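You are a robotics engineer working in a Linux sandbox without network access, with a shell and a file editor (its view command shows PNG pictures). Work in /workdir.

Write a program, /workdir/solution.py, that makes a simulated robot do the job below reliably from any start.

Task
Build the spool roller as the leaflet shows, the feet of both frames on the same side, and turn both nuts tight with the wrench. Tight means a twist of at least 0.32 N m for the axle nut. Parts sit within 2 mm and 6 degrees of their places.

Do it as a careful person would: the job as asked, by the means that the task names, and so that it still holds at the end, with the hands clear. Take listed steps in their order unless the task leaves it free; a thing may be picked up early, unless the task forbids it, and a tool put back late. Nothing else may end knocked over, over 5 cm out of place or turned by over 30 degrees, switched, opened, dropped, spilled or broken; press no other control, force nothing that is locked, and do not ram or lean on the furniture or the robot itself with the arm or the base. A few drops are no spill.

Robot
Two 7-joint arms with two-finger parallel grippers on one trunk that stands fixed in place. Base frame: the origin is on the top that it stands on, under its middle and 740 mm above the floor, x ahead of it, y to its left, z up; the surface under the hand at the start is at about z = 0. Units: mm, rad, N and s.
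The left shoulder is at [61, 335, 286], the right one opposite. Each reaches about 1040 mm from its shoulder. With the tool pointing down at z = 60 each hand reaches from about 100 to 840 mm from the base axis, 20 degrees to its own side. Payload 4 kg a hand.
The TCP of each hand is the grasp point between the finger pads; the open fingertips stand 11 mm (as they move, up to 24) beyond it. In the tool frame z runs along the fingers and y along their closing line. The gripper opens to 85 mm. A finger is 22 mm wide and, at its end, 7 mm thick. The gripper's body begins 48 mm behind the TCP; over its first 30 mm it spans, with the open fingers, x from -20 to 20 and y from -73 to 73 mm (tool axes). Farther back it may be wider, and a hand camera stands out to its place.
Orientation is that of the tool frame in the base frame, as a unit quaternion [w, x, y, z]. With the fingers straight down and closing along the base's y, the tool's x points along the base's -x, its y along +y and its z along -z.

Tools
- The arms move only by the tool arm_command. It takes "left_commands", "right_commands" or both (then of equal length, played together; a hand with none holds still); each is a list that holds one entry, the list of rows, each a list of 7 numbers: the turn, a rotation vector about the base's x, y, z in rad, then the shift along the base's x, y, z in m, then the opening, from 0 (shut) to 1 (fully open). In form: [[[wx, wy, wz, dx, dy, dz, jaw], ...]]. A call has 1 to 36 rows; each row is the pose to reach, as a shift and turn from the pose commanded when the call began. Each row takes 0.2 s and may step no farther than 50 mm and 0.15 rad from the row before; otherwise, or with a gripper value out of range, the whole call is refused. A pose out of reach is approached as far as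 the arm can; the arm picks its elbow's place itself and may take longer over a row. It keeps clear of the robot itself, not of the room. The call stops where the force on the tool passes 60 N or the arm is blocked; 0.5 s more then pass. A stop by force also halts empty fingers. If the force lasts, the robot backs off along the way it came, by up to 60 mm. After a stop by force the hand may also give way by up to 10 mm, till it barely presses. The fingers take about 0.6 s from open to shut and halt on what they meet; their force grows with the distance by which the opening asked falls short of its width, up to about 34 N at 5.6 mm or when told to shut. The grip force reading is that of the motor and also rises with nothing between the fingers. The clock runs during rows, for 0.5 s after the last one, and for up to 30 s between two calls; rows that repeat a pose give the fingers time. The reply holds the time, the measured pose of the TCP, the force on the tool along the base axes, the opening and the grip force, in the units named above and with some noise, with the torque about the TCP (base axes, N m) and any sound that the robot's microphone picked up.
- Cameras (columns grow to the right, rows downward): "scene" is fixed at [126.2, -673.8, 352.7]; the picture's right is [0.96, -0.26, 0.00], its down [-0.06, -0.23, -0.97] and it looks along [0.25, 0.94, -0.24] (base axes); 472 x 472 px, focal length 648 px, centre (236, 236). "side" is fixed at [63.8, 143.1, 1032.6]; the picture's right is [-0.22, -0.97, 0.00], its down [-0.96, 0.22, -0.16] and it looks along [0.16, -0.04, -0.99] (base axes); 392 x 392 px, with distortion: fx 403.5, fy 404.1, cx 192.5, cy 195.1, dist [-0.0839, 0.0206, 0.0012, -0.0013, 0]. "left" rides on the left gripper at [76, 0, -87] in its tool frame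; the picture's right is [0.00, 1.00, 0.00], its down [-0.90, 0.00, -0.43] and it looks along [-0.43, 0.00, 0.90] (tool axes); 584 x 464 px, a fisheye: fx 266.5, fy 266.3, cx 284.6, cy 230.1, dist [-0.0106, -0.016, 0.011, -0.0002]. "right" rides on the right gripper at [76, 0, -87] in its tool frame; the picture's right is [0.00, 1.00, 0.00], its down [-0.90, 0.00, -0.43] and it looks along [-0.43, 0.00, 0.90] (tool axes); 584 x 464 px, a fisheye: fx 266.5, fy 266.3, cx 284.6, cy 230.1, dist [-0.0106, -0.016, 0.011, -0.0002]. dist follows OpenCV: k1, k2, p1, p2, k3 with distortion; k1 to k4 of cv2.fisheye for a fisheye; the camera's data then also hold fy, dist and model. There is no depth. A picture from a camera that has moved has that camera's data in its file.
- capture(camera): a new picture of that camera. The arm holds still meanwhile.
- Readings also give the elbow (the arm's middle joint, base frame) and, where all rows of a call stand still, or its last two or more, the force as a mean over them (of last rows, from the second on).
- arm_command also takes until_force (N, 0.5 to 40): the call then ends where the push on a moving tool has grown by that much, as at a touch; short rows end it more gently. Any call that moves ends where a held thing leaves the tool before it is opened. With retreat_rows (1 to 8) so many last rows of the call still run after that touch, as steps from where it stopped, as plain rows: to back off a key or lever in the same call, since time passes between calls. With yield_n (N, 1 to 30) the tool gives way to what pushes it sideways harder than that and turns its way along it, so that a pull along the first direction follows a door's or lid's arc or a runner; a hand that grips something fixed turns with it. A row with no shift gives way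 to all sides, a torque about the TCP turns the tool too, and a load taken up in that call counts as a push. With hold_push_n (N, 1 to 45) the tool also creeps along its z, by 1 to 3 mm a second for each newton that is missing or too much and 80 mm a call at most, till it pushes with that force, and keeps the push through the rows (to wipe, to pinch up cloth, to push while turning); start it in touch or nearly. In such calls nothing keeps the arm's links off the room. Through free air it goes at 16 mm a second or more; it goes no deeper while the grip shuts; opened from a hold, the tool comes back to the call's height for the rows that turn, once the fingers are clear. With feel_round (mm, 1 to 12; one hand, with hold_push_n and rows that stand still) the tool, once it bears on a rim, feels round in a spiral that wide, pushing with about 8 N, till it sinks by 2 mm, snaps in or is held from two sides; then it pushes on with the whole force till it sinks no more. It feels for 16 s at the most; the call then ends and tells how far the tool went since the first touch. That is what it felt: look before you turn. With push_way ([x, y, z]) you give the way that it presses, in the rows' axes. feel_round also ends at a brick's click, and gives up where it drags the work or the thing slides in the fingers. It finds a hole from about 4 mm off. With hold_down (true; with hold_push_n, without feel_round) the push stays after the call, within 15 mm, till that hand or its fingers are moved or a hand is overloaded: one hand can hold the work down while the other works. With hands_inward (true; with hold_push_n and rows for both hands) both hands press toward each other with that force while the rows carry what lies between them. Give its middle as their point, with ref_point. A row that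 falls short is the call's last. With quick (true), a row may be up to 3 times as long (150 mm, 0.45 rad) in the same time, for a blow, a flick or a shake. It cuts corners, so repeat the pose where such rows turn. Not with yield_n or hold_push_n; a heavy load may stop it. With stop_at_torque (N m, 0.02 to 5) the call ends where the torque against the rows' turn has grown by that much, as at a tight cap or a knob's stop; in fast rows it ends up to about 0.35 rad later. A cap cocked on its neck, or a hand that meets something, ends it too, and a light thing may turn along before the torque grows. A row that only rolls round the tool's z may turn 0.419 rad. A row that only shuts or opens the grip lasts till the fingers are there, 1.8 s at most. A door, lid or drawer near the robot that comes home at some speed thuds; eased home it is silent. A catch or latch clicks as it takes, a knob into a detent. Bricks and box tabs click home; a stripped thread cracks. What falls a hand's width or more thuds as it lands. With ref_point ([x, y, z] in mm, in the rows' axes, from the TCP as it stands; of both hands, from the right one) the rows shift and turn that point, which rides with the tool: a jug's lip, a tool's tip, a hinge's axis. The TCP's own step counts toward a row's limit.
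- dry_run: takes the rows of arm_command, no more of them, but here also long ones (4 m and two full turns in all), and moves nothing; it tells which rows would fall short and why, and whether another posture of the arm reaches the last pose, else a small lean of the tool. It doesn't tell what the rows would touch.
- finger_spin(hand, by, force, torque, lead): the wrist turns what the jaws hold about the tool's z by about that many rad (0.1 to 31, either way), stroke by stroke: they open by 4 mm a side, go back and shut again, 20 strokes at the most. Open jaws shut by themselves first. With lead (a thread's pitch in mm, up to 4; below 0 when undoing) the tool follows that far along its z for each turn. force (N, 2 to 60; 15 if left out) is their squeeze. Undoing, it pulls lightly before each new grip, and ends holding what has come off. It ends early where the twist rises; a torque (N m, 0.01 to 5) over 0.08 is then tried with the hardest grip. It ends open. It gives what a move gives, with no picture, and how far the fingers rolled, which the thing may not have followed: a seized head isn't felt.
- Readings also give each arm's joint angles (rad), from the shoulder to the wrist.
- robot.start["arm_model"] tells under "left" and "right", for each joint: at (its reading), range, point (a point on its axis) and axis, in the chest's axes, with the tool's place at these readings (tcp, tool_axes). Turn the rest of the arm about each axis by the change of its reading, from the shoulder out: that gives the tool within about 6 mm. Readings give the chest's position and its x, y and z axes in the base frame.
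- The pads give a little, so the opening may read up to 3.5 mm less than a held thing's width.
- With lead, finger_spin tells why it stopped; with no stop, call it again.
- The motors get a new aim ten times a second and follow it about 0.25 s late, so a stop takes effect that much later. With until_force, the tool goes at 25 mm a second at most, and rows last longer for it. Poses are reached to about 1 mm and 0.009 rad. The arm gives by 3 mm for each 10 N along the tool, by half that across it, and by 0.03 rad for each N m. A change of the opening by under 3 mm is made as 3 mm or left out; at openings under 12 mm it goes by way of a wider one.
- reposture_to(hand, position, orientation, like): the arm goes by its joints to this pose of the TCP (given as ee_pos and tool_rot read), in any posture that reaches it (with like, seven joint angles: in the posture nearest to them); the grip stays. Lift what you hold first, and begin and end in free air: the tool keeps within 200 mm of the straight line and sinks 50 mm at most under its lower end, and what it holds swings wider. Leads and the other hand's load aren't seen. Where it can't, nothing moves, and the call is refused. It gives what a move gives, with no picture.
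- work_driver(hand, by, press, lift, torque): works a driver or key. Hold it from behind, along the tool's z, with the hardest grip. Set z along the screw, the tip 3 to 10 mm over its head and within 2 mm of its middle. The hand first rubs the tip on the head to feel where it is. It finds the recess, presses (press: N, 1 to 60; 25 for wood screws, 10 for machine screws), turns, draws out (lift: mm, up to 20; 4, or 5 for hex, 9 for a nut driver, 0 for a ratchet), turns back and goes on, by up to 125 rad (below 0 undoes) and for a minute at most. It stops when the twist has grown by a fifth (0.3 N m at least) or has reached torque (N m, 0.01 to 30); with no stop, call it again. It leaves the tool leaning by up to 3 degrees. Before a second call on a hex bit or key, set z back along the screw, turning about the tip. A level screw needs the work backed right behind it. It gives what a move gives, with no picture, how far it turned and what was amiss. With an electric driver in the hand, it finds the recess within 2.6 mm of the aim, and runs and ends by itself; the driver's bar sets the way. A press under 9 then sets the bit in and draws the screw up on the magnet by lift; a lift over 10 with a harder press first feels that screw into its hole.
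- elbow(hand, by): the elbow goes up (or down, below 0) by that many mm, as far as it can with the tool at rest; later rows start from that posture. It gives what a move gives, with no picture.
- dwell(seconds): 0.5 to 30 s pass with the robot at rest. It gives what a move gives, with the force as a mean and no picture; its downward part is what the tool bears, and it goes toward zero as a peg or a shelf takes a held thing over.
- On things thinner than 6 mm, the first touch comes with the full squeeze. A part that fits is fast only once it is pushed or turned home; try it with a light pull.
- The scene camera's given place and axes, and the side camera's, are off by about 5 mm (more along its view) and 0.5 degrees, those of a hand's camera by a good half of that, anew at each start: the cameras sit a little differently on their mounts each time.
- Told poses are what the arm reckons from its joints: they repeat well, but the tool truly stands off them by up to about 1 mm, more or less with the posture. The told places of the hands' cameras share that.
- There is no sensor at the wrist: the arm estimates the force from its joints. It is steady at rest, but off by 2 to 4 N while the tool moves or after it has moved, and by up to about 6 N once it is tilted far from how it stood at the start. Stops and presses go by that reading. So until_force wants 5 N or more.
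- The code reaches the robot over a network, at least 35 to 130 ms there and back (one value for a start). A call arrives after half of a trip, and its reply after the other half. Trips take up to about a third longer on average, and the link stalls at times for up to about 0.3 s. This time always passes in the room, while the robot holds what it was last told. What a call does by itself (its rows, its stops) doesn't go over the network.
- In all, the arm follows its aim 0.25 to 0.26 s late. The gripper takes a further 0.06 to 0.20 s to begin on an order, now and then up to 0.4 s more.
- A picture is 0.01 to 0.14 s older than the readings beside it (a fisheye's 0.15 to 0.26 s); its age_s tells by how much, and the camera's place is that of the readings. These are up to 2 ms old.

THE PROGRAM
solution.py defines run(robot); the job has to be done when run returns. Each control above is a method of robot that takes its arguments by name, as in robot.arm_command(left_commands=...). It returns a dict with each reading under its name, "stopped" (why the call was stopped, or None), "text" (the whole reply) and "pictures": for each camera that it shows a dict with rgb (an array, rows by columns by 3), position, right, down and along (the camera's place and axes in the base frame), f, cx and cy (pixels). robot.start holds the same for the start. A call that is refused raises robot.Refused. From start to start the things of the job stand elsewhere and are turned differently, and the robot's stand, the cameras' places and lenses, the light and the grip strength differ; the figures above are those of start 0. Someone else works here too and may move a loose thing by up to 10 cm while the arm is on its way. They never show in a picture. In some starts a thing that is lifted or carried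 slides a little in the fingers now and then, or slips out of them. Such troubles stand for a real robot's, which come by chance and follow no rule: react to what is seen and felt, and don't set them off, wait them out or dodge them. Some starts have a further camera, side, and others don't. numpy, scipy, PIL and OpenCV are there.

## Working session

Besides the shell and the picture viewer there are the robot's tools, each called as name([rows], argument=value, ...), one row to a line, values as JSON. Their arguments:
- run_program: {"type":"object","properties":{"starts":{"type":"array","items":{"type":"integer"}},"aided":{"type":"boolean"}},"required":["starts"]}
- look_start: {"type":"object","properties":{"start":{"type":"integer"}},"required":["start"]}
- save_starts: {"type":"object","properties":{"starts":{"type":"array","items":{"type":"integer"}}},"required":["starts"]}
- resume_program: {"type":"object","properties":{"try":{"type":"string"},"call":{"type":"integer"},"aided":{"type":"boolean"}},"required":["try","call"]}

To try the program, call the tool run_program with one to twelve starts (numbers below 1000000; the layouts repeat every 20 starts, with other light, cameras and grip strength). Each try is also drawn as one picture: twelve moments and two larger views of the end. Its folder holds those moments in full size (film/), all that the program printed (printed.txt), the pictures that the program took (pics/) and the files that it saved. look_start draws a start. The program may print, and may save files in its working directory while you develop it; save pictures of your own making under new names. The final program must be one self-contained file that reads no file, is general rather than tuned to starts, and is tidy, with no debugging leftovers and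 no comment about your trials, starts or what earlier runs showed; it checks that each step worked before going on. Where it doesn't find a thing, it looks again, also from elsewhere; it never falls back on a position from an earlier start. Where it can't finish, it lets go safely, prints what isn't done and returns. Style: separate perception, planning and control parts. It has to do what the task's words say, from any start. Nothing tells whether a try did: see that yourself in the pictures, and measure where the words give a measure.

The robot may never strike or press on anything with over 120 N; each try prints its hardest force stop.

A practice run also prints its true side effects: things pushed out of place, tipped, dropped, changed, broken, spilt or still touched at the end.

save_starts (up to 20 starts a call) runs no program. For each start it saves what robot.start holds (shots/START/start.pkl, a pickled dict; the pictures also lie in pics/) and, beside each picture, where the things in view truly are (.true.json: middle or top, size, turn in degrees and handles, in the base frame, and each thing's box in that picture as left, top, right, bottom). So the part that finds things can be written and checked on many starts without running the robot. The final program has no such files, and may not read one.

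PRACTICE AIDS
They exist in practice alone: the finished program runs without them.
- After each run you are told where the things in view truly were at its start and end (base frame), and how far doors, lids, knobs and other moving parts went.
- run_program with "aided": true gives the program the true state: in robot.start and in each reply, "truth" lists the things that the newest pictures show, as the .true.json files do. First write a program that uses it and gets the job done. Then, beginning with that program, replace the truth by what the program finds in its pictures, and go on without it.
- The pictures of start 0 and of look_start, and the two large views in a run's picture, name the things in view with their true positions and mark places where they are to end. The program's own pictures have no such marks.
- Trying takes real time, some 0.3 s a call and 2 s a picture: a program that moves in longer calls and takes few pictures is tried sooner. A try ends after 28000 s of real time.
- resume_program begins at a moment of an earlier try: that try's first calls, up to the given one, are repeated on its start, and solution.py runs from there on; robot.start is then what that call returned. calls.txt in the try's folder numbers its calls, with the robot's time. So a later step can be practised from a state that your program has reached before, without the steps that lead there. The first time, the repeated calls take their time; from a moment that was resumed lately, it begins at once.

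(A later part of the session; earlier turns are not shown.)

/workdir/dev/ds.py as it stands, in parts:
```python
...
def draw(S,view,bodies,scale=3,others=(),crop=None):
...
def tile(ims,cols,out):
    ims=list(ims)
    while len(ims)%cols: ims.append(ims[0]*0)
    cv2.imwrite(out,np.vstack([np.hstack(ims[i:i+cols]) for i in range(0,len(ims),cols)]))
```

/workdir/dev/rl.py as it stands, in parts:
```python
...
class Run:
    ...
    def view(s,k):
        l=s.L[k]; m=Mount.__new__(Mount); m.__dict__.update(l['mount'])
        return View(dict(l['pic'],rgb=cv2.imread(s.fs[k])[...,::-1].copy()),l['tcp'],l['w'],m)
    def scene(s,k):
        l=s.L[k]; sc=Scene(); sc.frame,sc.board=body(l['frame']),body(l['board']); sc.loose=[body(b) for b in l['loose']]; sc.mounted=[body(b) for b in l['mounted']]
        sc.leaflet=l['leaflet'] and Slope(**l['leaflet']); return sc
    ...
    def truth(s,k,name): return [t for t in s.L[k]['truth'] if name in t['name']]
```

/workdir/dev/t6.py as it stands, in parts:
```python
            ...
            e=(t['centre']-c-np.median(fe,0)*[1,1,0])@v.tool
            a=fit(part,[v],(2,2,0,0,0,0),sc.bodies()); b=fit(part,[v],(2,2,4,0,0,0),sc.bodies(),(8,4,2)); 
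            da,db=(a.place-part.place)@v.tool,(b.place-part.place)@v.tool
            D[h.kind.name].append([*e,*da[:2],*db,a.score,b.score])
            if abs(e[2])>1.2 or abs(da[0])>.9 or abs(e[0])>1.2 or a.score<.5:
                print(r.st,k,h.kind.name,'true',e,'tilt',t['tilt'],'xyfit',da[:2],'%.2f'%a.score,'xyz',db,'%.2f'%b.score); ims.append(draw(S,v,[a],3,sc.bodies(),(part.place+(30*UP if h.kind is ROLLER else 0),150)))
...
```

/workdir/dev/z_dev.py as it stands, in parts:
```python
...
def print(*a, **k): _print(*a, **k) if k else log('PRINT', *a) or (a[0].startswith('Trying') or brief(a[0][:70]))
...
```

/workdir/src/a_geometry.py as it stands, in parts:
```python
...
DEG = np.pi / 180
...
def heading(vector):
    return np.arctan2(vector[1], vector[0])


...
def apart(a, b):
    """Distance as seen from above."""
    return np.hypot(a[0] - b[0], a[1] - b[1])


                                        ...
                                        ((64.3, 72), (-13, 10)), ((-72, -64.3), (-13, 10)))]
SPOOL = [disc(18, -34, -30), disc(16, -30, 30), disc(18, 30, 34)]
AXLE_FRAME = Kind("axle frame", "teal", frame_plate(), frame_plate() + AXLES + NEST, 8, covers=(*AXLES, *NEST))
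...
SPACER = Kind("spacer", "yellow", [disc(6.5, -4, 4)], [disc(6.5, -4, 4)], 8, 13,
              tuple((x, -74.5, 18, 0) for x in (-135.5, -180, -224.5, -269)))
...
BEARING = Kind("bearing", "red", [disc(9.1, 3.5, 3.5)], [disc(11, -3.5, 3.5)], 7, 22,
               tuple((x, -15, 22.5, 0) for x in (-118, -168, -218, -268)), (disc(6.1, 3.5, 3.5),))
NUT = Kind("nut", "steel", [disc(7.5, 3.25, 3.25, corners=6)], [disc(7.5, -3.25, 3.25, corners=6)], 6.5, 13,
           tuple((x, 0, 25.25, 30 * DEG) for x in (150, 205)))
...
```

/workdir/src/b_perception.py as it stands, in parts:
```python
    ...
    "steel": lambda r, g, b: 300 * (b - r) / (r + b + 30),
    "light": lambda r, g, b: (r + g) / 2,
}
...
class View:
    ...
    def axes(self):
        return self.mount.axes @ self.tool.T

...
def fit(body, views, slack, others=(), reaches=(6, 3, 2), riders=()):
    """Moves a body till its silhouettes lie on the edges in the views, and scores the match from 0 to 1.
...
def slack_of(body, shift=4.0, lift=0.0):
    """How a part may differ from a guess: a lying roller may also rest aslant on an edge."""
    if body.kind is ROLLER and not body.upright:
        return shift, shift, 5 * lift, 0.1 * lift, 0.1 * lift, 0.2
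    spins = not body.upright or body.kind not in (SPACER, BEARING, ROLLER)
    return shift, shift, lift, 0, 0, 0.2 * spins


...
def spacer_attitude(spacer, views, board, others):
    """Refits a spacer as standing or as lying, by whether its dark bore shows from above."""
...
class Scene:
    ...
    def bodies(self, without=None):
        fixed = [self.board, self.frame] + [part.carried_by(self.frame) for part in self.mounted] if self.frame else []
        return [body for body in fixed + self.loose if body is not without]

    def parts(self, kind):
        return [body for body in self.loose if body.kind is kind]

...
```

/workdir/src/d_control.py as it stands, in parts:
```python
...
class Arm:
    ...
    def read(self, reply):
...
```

View /workdir/pics/m1.png

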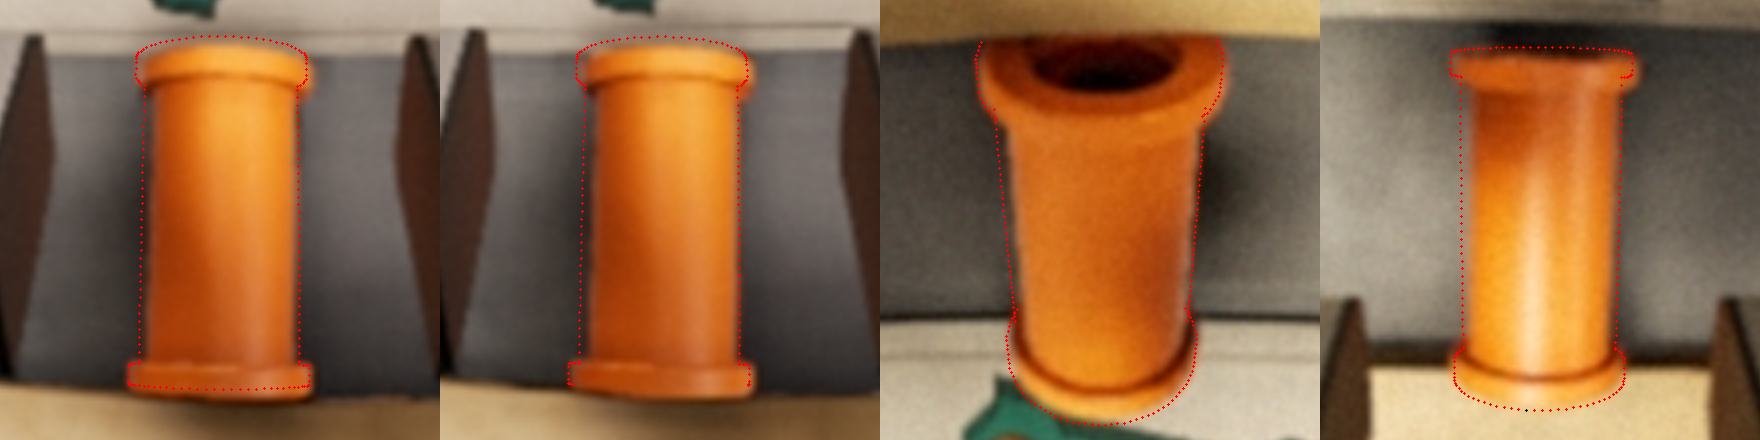

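```bash
cd /workdir/dev && sed -i 's/disc(16, -30, 30)/disc(15, -30, 30)/' ../src/a_geometry.py && sed -i 's/    "light": lambda r, g, b: (r + g) \/ 2,/&\n    "shade": lambda r, g, b: -45 * np.log(r + g + b + 30),/' ../src/b_perception.py && python3 - <<'E'
s=open('t6.py').read()
s=s.replace("            a=fit(part","            if h.kind in (SPACER,BEARING,NUT): part=replace(part,kind=replace(h.kind,colour='shade',seen=h.kind.solid,holes=()))\n            a=fit(part")
s=s.replace("(2,2,0,0,0,0)","(2,2,0,0,0,0)").replace("or a.score<.5","or a.score<.45")
open('t6.py','w').write(s)
E
python3 t6.py 009
```

```text
120 12 spacer true [ 0.79  0.56 -0.3 ] tilt 0 xyfit [1.33 0.04] 0.57 xyz [-1.64  0.05  3.94] 0.70
120 15 spacer true [-0.27  0.66  0.2 ] tilt 1 xyfit [ 1.17 -0.01] 0.50 xyz [-2.67  0.07  5.1 ] 0.66
120 18 bearing true [ 0.18 -0.58 -0.1 ] tilt 0 xyfit [2.26 0.07] 0.41 xyz [0.26 0.31 2.63] 0.42
120 38 roller true [-1.48  0.18  9.83] tilt 0 xyfit [1.07 0.42] 0.43 xyz [-1.5   0.34 11.66] 0.82
120 44 bearing true [-0.47 -0.15 -0.07] tilt 0 xyfit [ 2.06 -0.35] 0.55 xyz [ 1.17 -0.31  1.46] 0.56
120 48 bearing true [ 0.03 -0.13  0.71] tilt 0 xyfit [ 1.45 -0.76] 0.31 xyz [-2.13 -0.91  4.59] 0.37
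121 12 spacer true [0.26 0.29 0.5 ] tilt 0 xyfit [1.43 0.05] 0.50 xyz [-1.35  0.03  3.63] 0.55
121 19 spacer true [-0.49  0.19  0.3 ] tilt 0 xyfit [1.2  0.62] 0.45 xyz [-1.16  0.51  2.96] 0.47
121 26 bearing true [ 0.21 -0.68 -0.5 ] tilt 1 xyfit [ 0.95 -0.63] 0.42 xyz [-3.46  0.4   6.33] 0.68
121 36 bearing true [-0.19  0.12  0.2 ] tilt 1 xyfit [ 1.1 -0.1] 0.49 xyz [-2.57  0.08  4.62] 0.67
122 36 bearing true [ 0.17  0.72 -2.5 ] tilt 0 xyfit [-1.06  0.01] 0.71 xyz [-2.45 -0.03  1.77] 0.77
123 15 spacer true [ 0.61  0.27 -0.3 ] tilt 0 xyfit [1.4  0.89] 0.38 xyz [-2.04  0.96  4.23] 0.48
123 18 bearing true [0.35 0.51 0.5 ] tilt 0 xyfit [2.33 0.62] 0.37 xyz [-0.32  0.51  3.19] 0.40
124 12 spacer true [ 0.11 -0.17 -0.3 ] tilt 1 xyfit [ 2.35 -0.15] 0.46 xyz [-0.79 -0.25  3.81] 0.43
124 15 spacer true [-0.65 -0.22  0.1 ] tilt 0 xyfit [ 0.92 -0.02] 0.43 xyz [-0.4  -0.07  1.74] 0.47
124 18 bearing true [ 0.06 -0.63 -0.6 ] tilt 0 xyfit [ 1.57 -0.85] 0.44 xyz [-1.35 -0.65  3.93] 0.48
124 22 bearing true [-0.42  0.2  -0.1 ] tilt 1 xyfit [1.41 0.68] 0.40 xyz [-2.58  0.76  4.77] 0.53
124 34 roller true [-0.63 -0.31  1.32] tilt 1 xyfit [ 1.5  -0.29] 0.62 xyz [-1.06 -0.16  2.6 ] 0.77
124 37 roller true [-1.28 -0.17 -0.07] tilt 0 xyfit [0.09 0.08] 0.75 xyz [-1.44  0.05  1.47] 0.80
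124 44 bearing true [-1.11 -0.32  0.73] tilt 0 xyfit [1.17 0.46] 0.48 xyz [-4.5  -0.05  6.34] 0.74
125 12 spacer true [ 0.03  0.62 -0.4 ] tilt 0 xyfit [1.79 0.8 ] 0.50 xyz [-1.49  0.7   4.41] 0.52
125 15 spacer true [ 0.24  0.15 -0.1 ] tilt 0 xyfit [1.57 0.93] 0.48 xyz [-1.19  0.83  3.82] 0.51
125 18 bearing true [ 0.02 -0.15  0.5 ] tilt 1 xyfit [2.16 0.41] 0.41 xyz [-4.82  0.86  9.04] 0.64
125 23 bearing true [-0.28 -0.43 -0.4 ] tilt 1 xyfit [2.25 1.17] 0.39 xyz [-3.58  1.45  7.39] 0.58
126 15 spacer true [-0.98  0.55 -0.2 ] tilt 0 xyfit [ 1.68 -0.5 ] 0.40 xyz [-1.49  0.33  4.45] 0.46
126 18 bearing true [-1.64  0.69  0.  ] tilt 1 xyfit [1.41 0.2 ] 0.39 xyz [0.58 0.16 1.11] 0.38
126 22 bearing true [-1.06  0.67  0.51] tilt 0 xyfit [1.36 0.46] 0.44 xyz [-0.95  0.42  2.85] 0.46
126 39 roller true [-0.23 -0.54 -2.91] tilt 1 xyfit [-2.39  0.3 ] 0.63 xyz [-1.2   0.29 -1.11] 0.70
126 42 bearing true [ 0.4  -0.6  -0.25] tilt 0 xyfit [ 1.56 -0.43] 0.43 xyz [-3.6   0.23  5.69] 0.66
126 46 bearing true [ 0.38 -0.43  2.17] tilt 0 xyfit [ 3.91 -0.97] 0.43 xyz [-2.01  0.39  7.45] 0.49
126 51 spacer true [ 0.57  0.35 -0.6 ] tilt 0 xyfit [0.94 0.23] 0.55 xyz [-2.56  0.27  4.51] 0.74
126 54 spacer true [ 1.4  -0.42 -0.19] tilt 1 xyfit [1.42 0.33] 0.61 xyz [-1.79  0.37  4.1 ] 0.78
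127 15 spacer true [ 0.71 -0.3  -0.73] tilt 0 xyfit [0.93 0.25] 0.56 xyz [-0.61  0.15  2.01] 0.59
127 18 bearing true [0.94 0.16 0.1 ] tilt 1 xyfit [ 1.9 -0.5] 0.46 xyz [-1.05 -0.24  3.59] 0.51
128 12 spacer true [ 0.03 -0.43  0.3 ] tilt 0 xyfit [1.1  0.22] 0.45 xyz [-1.43  0.16  3.2 ] 0.49
128 18 bearing true [-0.13  0.62 -0.4 ] tilt 0 xyfit [1.86 0.63] 0.31 xyz [-0.25  0.54  2.72] 0.35
128 22 bearing true [0.6  1.16 0.59] tilt 0 xyfit [1.67 0.32] 0.49 xyz [-2.64  0.27  5.36] 0.74
129 16 spacer true [ 0.83 -0.11 -0.41] tilt 0 xyfit [ 1.02 -0.02] 0.55 xyz [-2.99  0.2   5.06] 0.75
129 23 bearing true [-0.74  0.06  0.7 ] tilt 1 xyfit [0.92 0.34] 0.45 xyz [-4.87  1.49  8.68] 0.63
129 27 bearing true [-0.53  0.24 -0.2 ] tilt 0 xyfit [0.6  0.27] 0.37 xyz [-4.16  0.02  7.22] 0.69
129 38 bearing true [ 0.2  -0.26  0.1 ] tilt 1 xyfit [0.99 0.25] 0.56 xyz [-2.76  0.32  4.33] 0.74
130 18 bearing true [-0.13 -0.23 -0.2 ] tilt 0 xyfit [ 1.14 -1.03] 0.46 xyz [-4.13  0.39  7.63] 0.73
131 12 spacer true [0.68 0.54 0.1 ] tilt 0 xyfit [1.13 0.7 ] 0.58 xyz [-2.58  0.61  4.6 ] 0.77
131 15 spacer true [ 0.75 -0.07 -0.11] tilt 1 xyfit [1.15 0.58] 0.65 xyz [-1.99  0.48  3.83] 0.75
131 18 bearing true [ 0.48 -0.68  0.3 ] tilt 0 xyfit [1.74 1.11] 0.61 xyz [-1.5   1.72  3.58] 0.51
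spacer 27 
 med [ 0.24  0.15 -0.19  1.02  0.23 -1.91  0.19  3.89  0.54  0.59] 
 sd  [0.77 0.48 0.4  0.57 0.36 0.98 0.26 0.98 0.06 0.17] corr 0.13026794971122657
bearing 35 
 med [ 0.01 -0.07  0.    1.14  0.07 -2.57  0.25  4.58  0.47  0.64] 
 sd  [0.55 0.53 0.44 0.79 0.59 1.45 0.31 2.06 0.1  0.14] corr 0.10317064706542735
roller 17 
 med [-0.33 -0.17  0.13  0.09  0.3  -1.33  0.29  1.57  0.73  0.78] 
 sd  [0.54 0.52 0.23 0.37 0.28 0.47 0.26 0.9  0.06 0.04] corr -0.25297149637109534
side frame 1 
 med [ 1.11 -0.57 -0.1   0.29  0.4   0.35  0.41 -0.22  0.92  0.92] 
 sd  [0. 0. 0. 0. 0. 0. 0. 0. 0. 0.] corr 0
```

View /workdir/pics/m1.png

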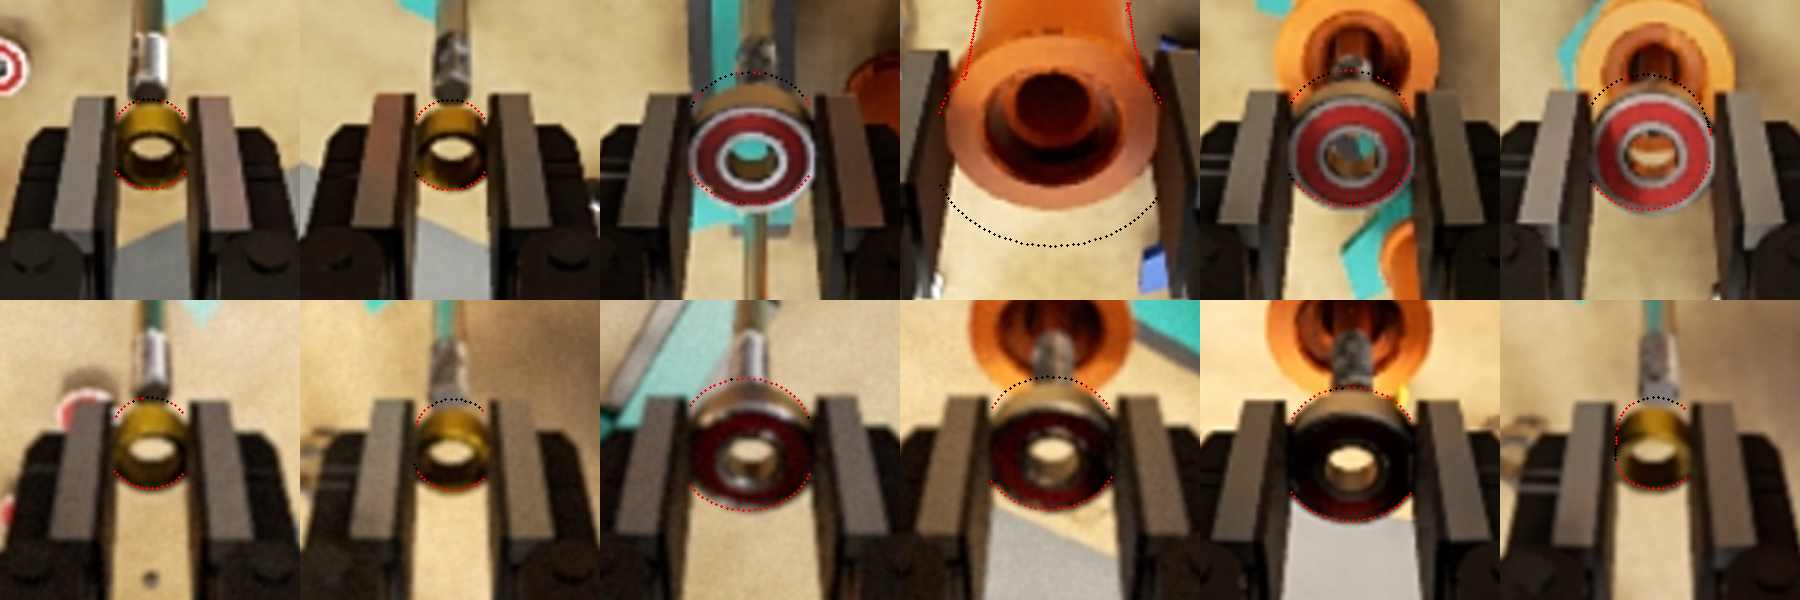

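```bash
cd /workdir/dev && cat > t8.py <<'E'
from rl import *
ims=[]; rows=[]
for name in sorted(glob.glob('/workdir/runs/%s_start*'%sys.argv[1])):
    r=Run(os.path.basename(name))
    for k,l in enumerate(r.L):
        if l['why'].startswith('take'):
            v=r.view(k); sc=r.scene(k)
            for p in sc.parts(SPACER):
                t=min(r.truth(k,'spacer'),key=lambda t:apart(t['centre'],p.place),default=None)
                if apart(p.place,v.tcp)<70 and t and apart(t['centre'],p.place)<4:
                    o=sc.bodies(without=p); a=fit(p,[v],slack_of(p,3),o); b=spacer_attitude(a,[v],sc.board,o); up=abs(t['tilt']-90)>45
                    rows.append((up,a.score,b.upright==up))
                    if not up or b.upright!=up:
                        print(r.st,k,t['centre'],t['yaw'],'prior',p.upright,a.place,'%.2f'%a.score,round(heading(a.axes[:,2])/DEG),'att',b.upright,b.place,'%.2f'%b.score,round(heading(b.axes[:,2])/DEG)); ims.append(draw(S,v,[b,sc.board],7,o,(p.place,150)))
rows=np.array(rows); print(len(rows),rows[:,2].mean(),np.percentile(rows[:,1],[0,5,25,50])); tile(ims[:6],min(len(ims),6),'/workdir/pics/m1.png')
E
python3 t8.py 009
```

```text
121 14 [139.0, 53.0, 6.0] 89.0 prior False [140.56  52.63   6.5 ] 0.84 1 att True [140.72  52.83   4.  ] 0.77 0
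122 50 [356.0, 215.0, 6.0] 0.0 prior False [356.21 215.21   6.5 ] 0.43 94 att False [355.97 212.59   6.5 ] 0.54 143
129 15 [206.0, -28.0, 18.0] -133.0 prior True [205.54 -28.23  18.  ] 0.00 0 att False [205.54 -28.23  20.5 ] 0.00 0
43 0.9534883720930233 [0.   0.61 0.73 0.76]
```

View /workdir/pics/m1.png

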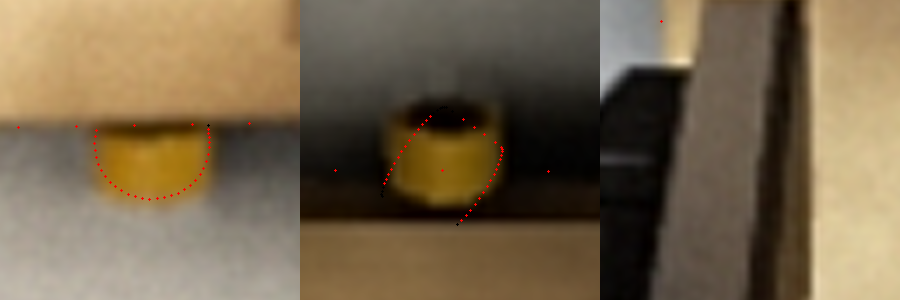

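```bash
cd /workdir && wc -l src/*.py dev/*.py && cat build.sh && cat src/a_geometry.py
```

```text
   253 src/a_geometry.py
   485 src/b_perception.py
   412 src/c_planning.py
   105 src/d_control.py
   466 src/e_job.py
    19 dev/cam.py
    32 dev/ds.py
   184 dev/mock.py
    15 dev/mont.py
    23 dev/rl.py
    19 dev/st1.py
    19 dev/t1.py
     7 dev/t2.py
    14 dev/t3.py
    16 dev/t4.py
    10 dev/t5.py
    24 dev/t6.py
    21 dev/t7.py
    15 dev/t8.py
    16 dev/t_cal.py
    14 dev/t_plan.py
    15 dev/t_surv.py
    19 dev/t_y.py
    22 dev/x1.py
    12 dev/x2.py
    41 dev/x3.py
    62 dev/x4.py
    33 dev/x5.py
    35 dev/x6.py
    36 dev/xlib.py
    25 dev/y1.py
    74 dev/z_dev.py
  2543 total
#!/bin/bash
# ./build.sh [extra files...]  -> solution.py
cd /workdir
python3 - "$@" <<'P'
import glob,sys
parts=[open(f).read().strip('\n') for f in sorted(glob.glob('src/[a-e]_*.py'))+sys.argv[1:]]
open('solution.py','w').write('\n\n\n'.join(parts)+'\n')
P
python3 -m py_compile solution.py && wc -l solution.py
"""Builds the spool roller from its kit and tightens both nuts with the spanner.

Lengths are in mm, angles in rad, forces in N; poses are in the robot's base frame.
The parts of this file: geometry and the kit, perception, planning, control, the job.
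"""
import itertools
from dataclasses import dataclass, field, replace
from functools import cached_property, lru_cache

import cv2
import numpy as np
from scipy import ndimage
from scipy.spatial.transform import Rotation

# ======================================================================================
# Geometry and the kit
# ======================================================================================

UP = np.array([0.0, 0.0, 1.0])
DEG = np.pi / 180


class Trouble(Exception):
    """A step did not work."""


class NoRoom(Trouble):
    """No pose is both in reach and clear for what is to be done at a place."""

    def __init__(self, what, place):
        super().__init__(f"found no way to {what}")
        self.place = place


def turn(vector):
    return Rotation.from_rotvec(np.asarray(vector, float)).as_matrix()


def turn_vector(matrix):
    return Rotation.from_matrix(matrix).as_rotvec()


def turn_z(angle):
    return turn(UP * angle)


def turn_y(angle):
    return turn([0, angle, 0])


def unit(vectors):
    return vectors / np.maximum(np.linalg.norm(vectors, axis=-1, keepdims=True), 1e-9)


def heading(vector):
    return np.arctan2(vector[1], vector[0])


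def way(angle):
    return np.array([np.cos(angle), np.sin(angle), 0.0])


def wrap(angle, period=2 * np.pi):
    return (angle + period / 2) % period - period / 2


def at_height(point, z):
    return np.array([point[0], point[1], z])


def apart(a, b):
    """Distance as seen from above."""
    return np.hypot(a[0] - b[0], a[1] - b[1])


class Prism:
    """A convex outline (counter-clockwise, in its body's xy plane) drawn out along z."""

    def __init__(self, outline, low, high):
        self.outline, self.low, self.high = np.array(outline, float), low, high
        count = len(self.outline)
        edges = np.roll(self.outline, -1, axis=0) - self.outline
        sides = unit(np.c_[edges[:, 1], -edges[:, 0], np.zeros(count)])
        self.normals = np.vstack([sides, UP, -UP])
        self.offsets = np.r_[np.sum(sides[:, :2] * self.outline, axis=1), high, -low]
        self.corners = np.vstack([np.c_[self.outline, np.full(count, z)] for z in (low, high)])

    def entry(self, eye, rays):
        """How far along each ray from the eye the prism begins; infinite where it is missed."""
        slope = rays @ self.normals.T
        along = (self.offsets - self.normals @ eye) / np.where(abs(slope) < 1e-9, 1e-9, slope)
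        enter = np.where(slope < 0, along, -np.inf).max(axis=1)
        leave = np.where(slope >= 0, along, np.inf).min(axis=1)
        return np.where((enter <= leave + 1e-6) & (leave > 0), enter, np.inf)

    def contour(self, eye, step):
        """Points of the silhouette seen from the eye: their tangents, their outward directions,
        and how wide the side face looks that lies between each of them and the nearer end face."""
        count = len(self.outline)
        facing = self.normals @ eye > self.offsets
        sides, here = facing[:count], np.arange(count)
        ahead = (here + 1) % count
        pairs = np.vstack([np.c_[here, ahead][sides != facing[count + 1]],
                           np.c_[here, ahead][sides != facing[count]] + count,
                           np.c_[here, here + count][sides != np.roll(sides, 1)]])
        starts, spans = self.corners[pairs[:, 0]], np.diff(self.corners[pairs], axis=1)[:, 0]
        shares = np.ceil(np.linalg.norm(spans, axis=1) / step).astype(int)
        edge = np.repeat(np.arange(len(pairs)), shares)
        part = (np.arange(len(edge)) - np.repeat(np.cumsum(shares) - shares, shares) + 0.5) / shares[edge]
        points, tangents = starts[edge] + part[:, None] * spans[edge], unit(spans[edge])
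        outward = unit(np.cross(tangents, points - eye))
        outward *= np.sign(np.sum(outward * (points - self.corners.mean(axis=0)), axis=1))[:, None]
        farther = facing[count] & (points[:, 2] == self.low) | facing[count + 1] & (points[:, 2] == self.high)
        return points, tangents, outward, farther * (self.high - self.low) * abs(outward[:, 2])


def circle(radius, count):
    angles = np.arange(count) * 2 * np.pi / count
    return radius * np.c_[np.cos(angles), np.sin(angles), np.zeros(count)]


def disc(radius, low, high, x=0.0, y=0.0, corners=24):
    return Prism(circle(radius, corners)[:, :2] + [x, y], low, high)


def box(x, y, z):
    return Prism([(x[0], y[0]), (x[1], y[0]), (x[1], y[1]), (x[0], y[1])], *z)


def frame_plate():
    """Either frame: x runs through its two holes, and its feet point along -y."""
    foot = np.array([(48.0, -32), (72, -32), (64, -14), (36, -14)])
    return [box((36, 64), (-14, 14), (-4, 4)), box((-64, -36), (-14, 14), (-4, 4)),
            box((-36, 36), (-14, 4), (-4, 4)), Prism(foot, -4, 4), Prism(foot[::-1] * [-1, 1], -4, 4)]


def spanner_faces():
    """The upper faces of ring, handle and jaw: the origin lies in the ring, x runs along the handle."""
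    stations = [(8, 5.8), (30, 5.2), (70, 5.6), (110, 6.8), (138, 8.8)]
    handle = [Prism([(a, -p), (b, -q), (b, q), (a, p)], 2, 2) for (a, p), (b, q) in zip(stations, stations[1:])]
    return [disc(10.4, 4.5, 4.5), *handle, disc(14.3, 3, 3, 148)]


@dataclass(eq=False)
class Kind:
    name: str
    colour: str             # the colour feature that sets it off
    seen: list              # the prisms that show this colour
    solid: list             # the prisms that take up room
    height: float = 0.0
    width: float = 0.0      # between the fingers
    holders: tuple = ()     # where the board has a peg or rest for it: x, y, height of its middle, yaw
    holes: tuple = ()       # rims in its upper face inside which the colour ends
    covers: tuple = ()      # those of its solid prisms that may hide the coloured ones

    @cached_property
    def corners(self):
        return np.vstack([prism.corners for prism in self.solid])


BOARD_TOP = 14.0
AXLE_TIP = 126.0
AXLE_X = (-50.0, 50.0)
THREAD_PITCH = 1.25

AXLES = [disc(4, 4, 108, x, corners=12) for x in AXLE_X]
NEST = [box(x, y, (-4, 3)) for x, y in (((-31, 31), (4.3, 12)), ((-31, 31), (-22, -14.3)),
                                        ((64.3, 72), (-13, 10)), ((-72, -64.3), (-13, 10)))]
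SPOOL = [disc(18, -34, -30), disc(15, -30, 30), disc(18, 30, 34)]
AXLE_FRAME = Kind("axle frame", "teal", frame_plate(), frame_plate() + AXLES + NEST, 8, covers=(*AXLES, *NEST))
SIDE_FRAME = Kind("side frame", "blue", frame_plate(), frame_plate(), 8, 18, ((200, 75, 28, 0),))
SPACER = Kind("spacer", "yellow", [disc(6.5, -4, 4)], [disc(6.5, -4, 4)], 8, 13,
              tuple((x, -74.5, 18, 0) for x in (-135.5, -180, -224.5, -269)))
ROLLER = Kind("roller", "orange", SPOOL, SPOOL, 68, 36)
BEARING = Kind("bearing", "red", [disc(9.1, 3.5, 3.5)], [disc(11, -3.5, 3.5)], 7, 22,
               tuple((x, -15, 22.5, 0) for x in (-118, -168, -218, -268)), (disc(6.1, 3.5, 3.5),))
NUT = Kind("nut", "steel", [disc(7.5, 3.25, 3.25, corners=6)], [disc(7.5, -3.25, 3.25, corners=6)], 6.5, 13,
           tuple((x, 0, 25.25, 30 * DEG) for x in (150, 205)))
SPANNER = Kind("spanner", "steel", spanner_faces(),
               [disc(10.4, -4.5, 4.5), box((9, 138), (-6, 6), (-2, 2)), disc(14.5, -3, 3, 148)], 9, 11.5,
               ((119, -68, 28, 0),), (disc(7.2, 4.5, 4.5),))
PLANK = box((-300, 300), (-110, 110), (-7, 7))
FIXTURES = ([disc(3.5, 7, 18, x, y, 8) for x, y, *_ in BEARING.holders + NUT.holders]
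            + [disc(3.5, 7, 15, x, y, 8) for x, y, *_ in SPACER.holders]
            + [box((x - 5, x + 5), (-81, -55), (7, 19)) for x in (160, 228)]
            + [box((x - 5, x + 5), (57, 83), (7, 17)) for x in (178, 222)])
BOARD = Kind("board", "wood", [PLANK], [PLANK, *FIXTURES], BOARD_TOP)

# The leaflet's steps: each kind of part with the height of its middle, and where along the frame it goes.
STEPS = [(SPACER, 26.0, AXLE_X), (BEARING, 33.5, AXLE_X), (ROLLER, 65.0, AXLE_X), (BEARING, 96.5, AXLE_X),
         (SPACER, 104.0, AXLE_X), (SIDE_FRAME, 112.0, (0.0,)), (NUT, 119.25, AXLE_X)]


@dataclass(eq=False)
class Body:
    kind: Kind
    place: np.ndarray
    axes: np.ndarray
    score: float = 0.0

    def to_world(self, points):
        return np.asarray(points, float) @ self.axes.T + self.place

    def to_local(self, points):
        return (points - self.place) @ self.axes

    def corners(self):
        return self.to_world(self.kind.corners)

    def entry(self, eye, rays, prisms=None):
        eye, rays = self.to_local(eye), rays @ self.axes
        return np.min([prism.entry(eye, rays) for prism in prisms or self.kind.solid], axis=0)

    def within(self, carrier):
        """The same body in the axes of something that has a place and axes."""
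        return replace(self, place=(self.place - carrier.place) @ carrier.axes, axes=carrier.axes.T @ self.axes)

    def carried_by(self, carrier):
        return replace(self, place=carrier.axes @ self.place + carrier.place, axes=carrier.axes @ self.axes)

    @property
    def upright(self):
        return abs(self.axes[2, 2]) > 0.9

    @property
    def yaw(self):
        return heading(self.axes[:, 0])


def beyond_board(board, points):
    """How far points lie outside the board as seen from above; below zero where they are over it."""
    return np.max(abs(board.to_local(points)[..., :2]) - PLANK.outline.max(axis=0), axis=-1)


def floor_under(board, point):
    return BOARD_TOP if beyond_board(board, point) < 1.5 else 0.0


def finger_reach(width):
    """How far the fingertips stand beyond the TCP at this opening."""
    return np.sqrt(57.5 ** 2 - (width / 2 - 5.6) ** 2) - 33.1


def finger_boxes(width, wider=0.0):
    """Pads, finger backs and links from this opening to a wider one, as ranges along the tool's x, y and z."""
    tip, inner, outer = finger_reach(width), width / 2, max(width, wider) / 2
    one_side = [((-11, 11), (inner, outer + 7.5), (tip - 18, tip)),
                ((-12, 12), (inner, outer + 15), (tip - 38, tip - 18)),
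                ((-19, 19), (inner, outer + 31), (tip - 60, tip - 38)),
                ((-20, 20), (0, max(outer + 31, 62)), (-100, min(tip - 60, -42)))]
    return [(x, side, z) for x, y, z in one_side for side in (y, (-y[1], -y[0]))]
```

```bash
cd /workdir && cat src/d_control.py
```

```text
# ======================================================================================
# Control
# ======================================================================================

FULLY_OPEN = 85.0
ROLL_ROW = 0.4      # a row that only rolls the tool may turn it this far


class Arm:
    """One arm with its gripper and its camera."""

    def __init__(self, robot, side):
        self.robot, self.side = robot, side
        self.limb = Limb(robot.start["arm_model"][side], robot.start["chest position"])
        self.read(robot.start)
        self.mount = Mount(robot.start["pictures"][side], self.place, self.axes)
        self.opening = min(self.width, FULLY_OPEN)      # as last asked
        self.held = None                                # the part between the fingers, in the tool frame
        self.resting = self.calibrated = False

    def read(self, reply):
        def reading(name):
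            return np.array(reply[f"{self.side}_{name}"], float)
        self.place, self.width = reading("ee_pos"), float(reading("gripper_width"))
        self.axes = Rotation.from_quat(np.roll(reading("tool_rot"), -1)).as_matrix()
        self.force, self.torque = reading("wrist_force"), reading("wrist_torque")
        self.roll = np.pi + reading("joint angles")[6] * (1 if self.side == "right" else -1)
        self.stopped = reply.get("stopped")

    @property
    def pose(self):
        return Pose(self.place, heading(self.axes[:, 1]) - np.pi / 2, np.arctan2(self.axes[2, 0], -self.axes[2, 2]))

    def play(self, rows, **options):
        """Plays rows of a turn and a shift, both counted from the pose that was last commanded."""
        rows = [[*map(float, spin), *(float(d) / 1000 for d in shift), self.opening / FULLY_OPEN] for spin, shift in rows]
        self.read(self.robot.arm_command(**{f"{self.side}_commands": [rows]}, **options))
        if self.held and self.width < 4:
            name, self.held = self.held.kind.name, None
            raise Trouble(f"the {name} slipped out of the fingers")

    def follow(self, poses, **options):
        """Moves through poses, one for each row; tells whether it was stopped on the way."""
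        while poses:
            rows = [np.array([turn_vector(pose.axes @ self.axes.T), pose.place - self.place]) for pose in poses[:32]]
            rows = list(itertools.takewhile(lambda row: np.linalg.norm(row[0]) < 2.9, rows))
            lead_in = int(np.max(np.linalg.norm(rows[0], axis=1) / [0.145, 48])) + 1
            self.play([rows[0] * k / lead_in for k in range(1, lead_in)] + rows, **options)
            if self.stopped:
                return True
            if np.linalg.norm(self.place - poses[len(rows) - 1].place) > 15:
                raise Trouble(f"the {self.side} arm fell short of its pose")
            poses = poses[len(rows):]
        return False

    def move(self, poses):
        if self.follow(poses + poses[-1:]):
            raise Trouble(f"the {self.side} arm met something on its way")

    def go(self, goal, step=ROW_SHIFT):
        self.move(line(self.pose, goal, step))

    def settle(self, goal):
        """Goes to a pose that is near by, to within a few tenths of a millimetre."""
        for _ in range(3):
            miss = np.linalg.norm([goal.place - self.place, turn_vector(goal.axes @ self.axes.T)], axis=1)
            if np.all(miss < [0.4, 0.004]):
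                return
            self.go(goal, 12)

    def rise(self, by, step=20):
        self.go(self.pose.shifted(by * UP), step)

    def touch(self, goal, force, gentle=6.0):
        """Goes toward a pose, slowly over its last stretch, till it meets that force; tells whether it did."""
        start = self.pose
        slow = goal.shifted(np.clip(start.place[2] - goal.place[2], 0, gentle) * UP)
        fast = line(start, slow, 5) if start.place[2] > slow.place[2] + 0.5 else []
        return self.follow(fast + line(fast[-1] if fast else start, goal, 1.6), until_force=force)

    def nudge(self, shift):
        self.play([(np.zeros(3), shift)])

    def grip(self, opening):
        self.opening = float(opening)
        self.nudge(np.zeros(3))

    def release(self):
        self.held = None
        self.grip(opening_for(self.width))

    def spin(self, angle, step=ROLL_ROW, **options):
        """Rolls the tool about its own z, clockwise as seen from behind; tells how far it got."""
        before, count = self.roll, min(int(abs(angle) / step) + 1, 36)
        self.play([(self.axes[:, 2] * angle * k / count, np.zeros(3)) for k in range(1, count + 1)], **options)
        return before - self.roll

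    def twist_about(self, pivot):
        """The torque, in N m, with which the tool's load resists a clockwise turn about an upright axis."""
        return (self.torque + np.cross(self.place - pivot, self.force) / 1000)[2]

    def look(self):
        self.read(self.robot.dwell(seconds=0.5))
        picture = self.robot.capture(camera=self.side)["pictures"][self.side]
        return View(picture, self.place, self.width, self.mount)
```

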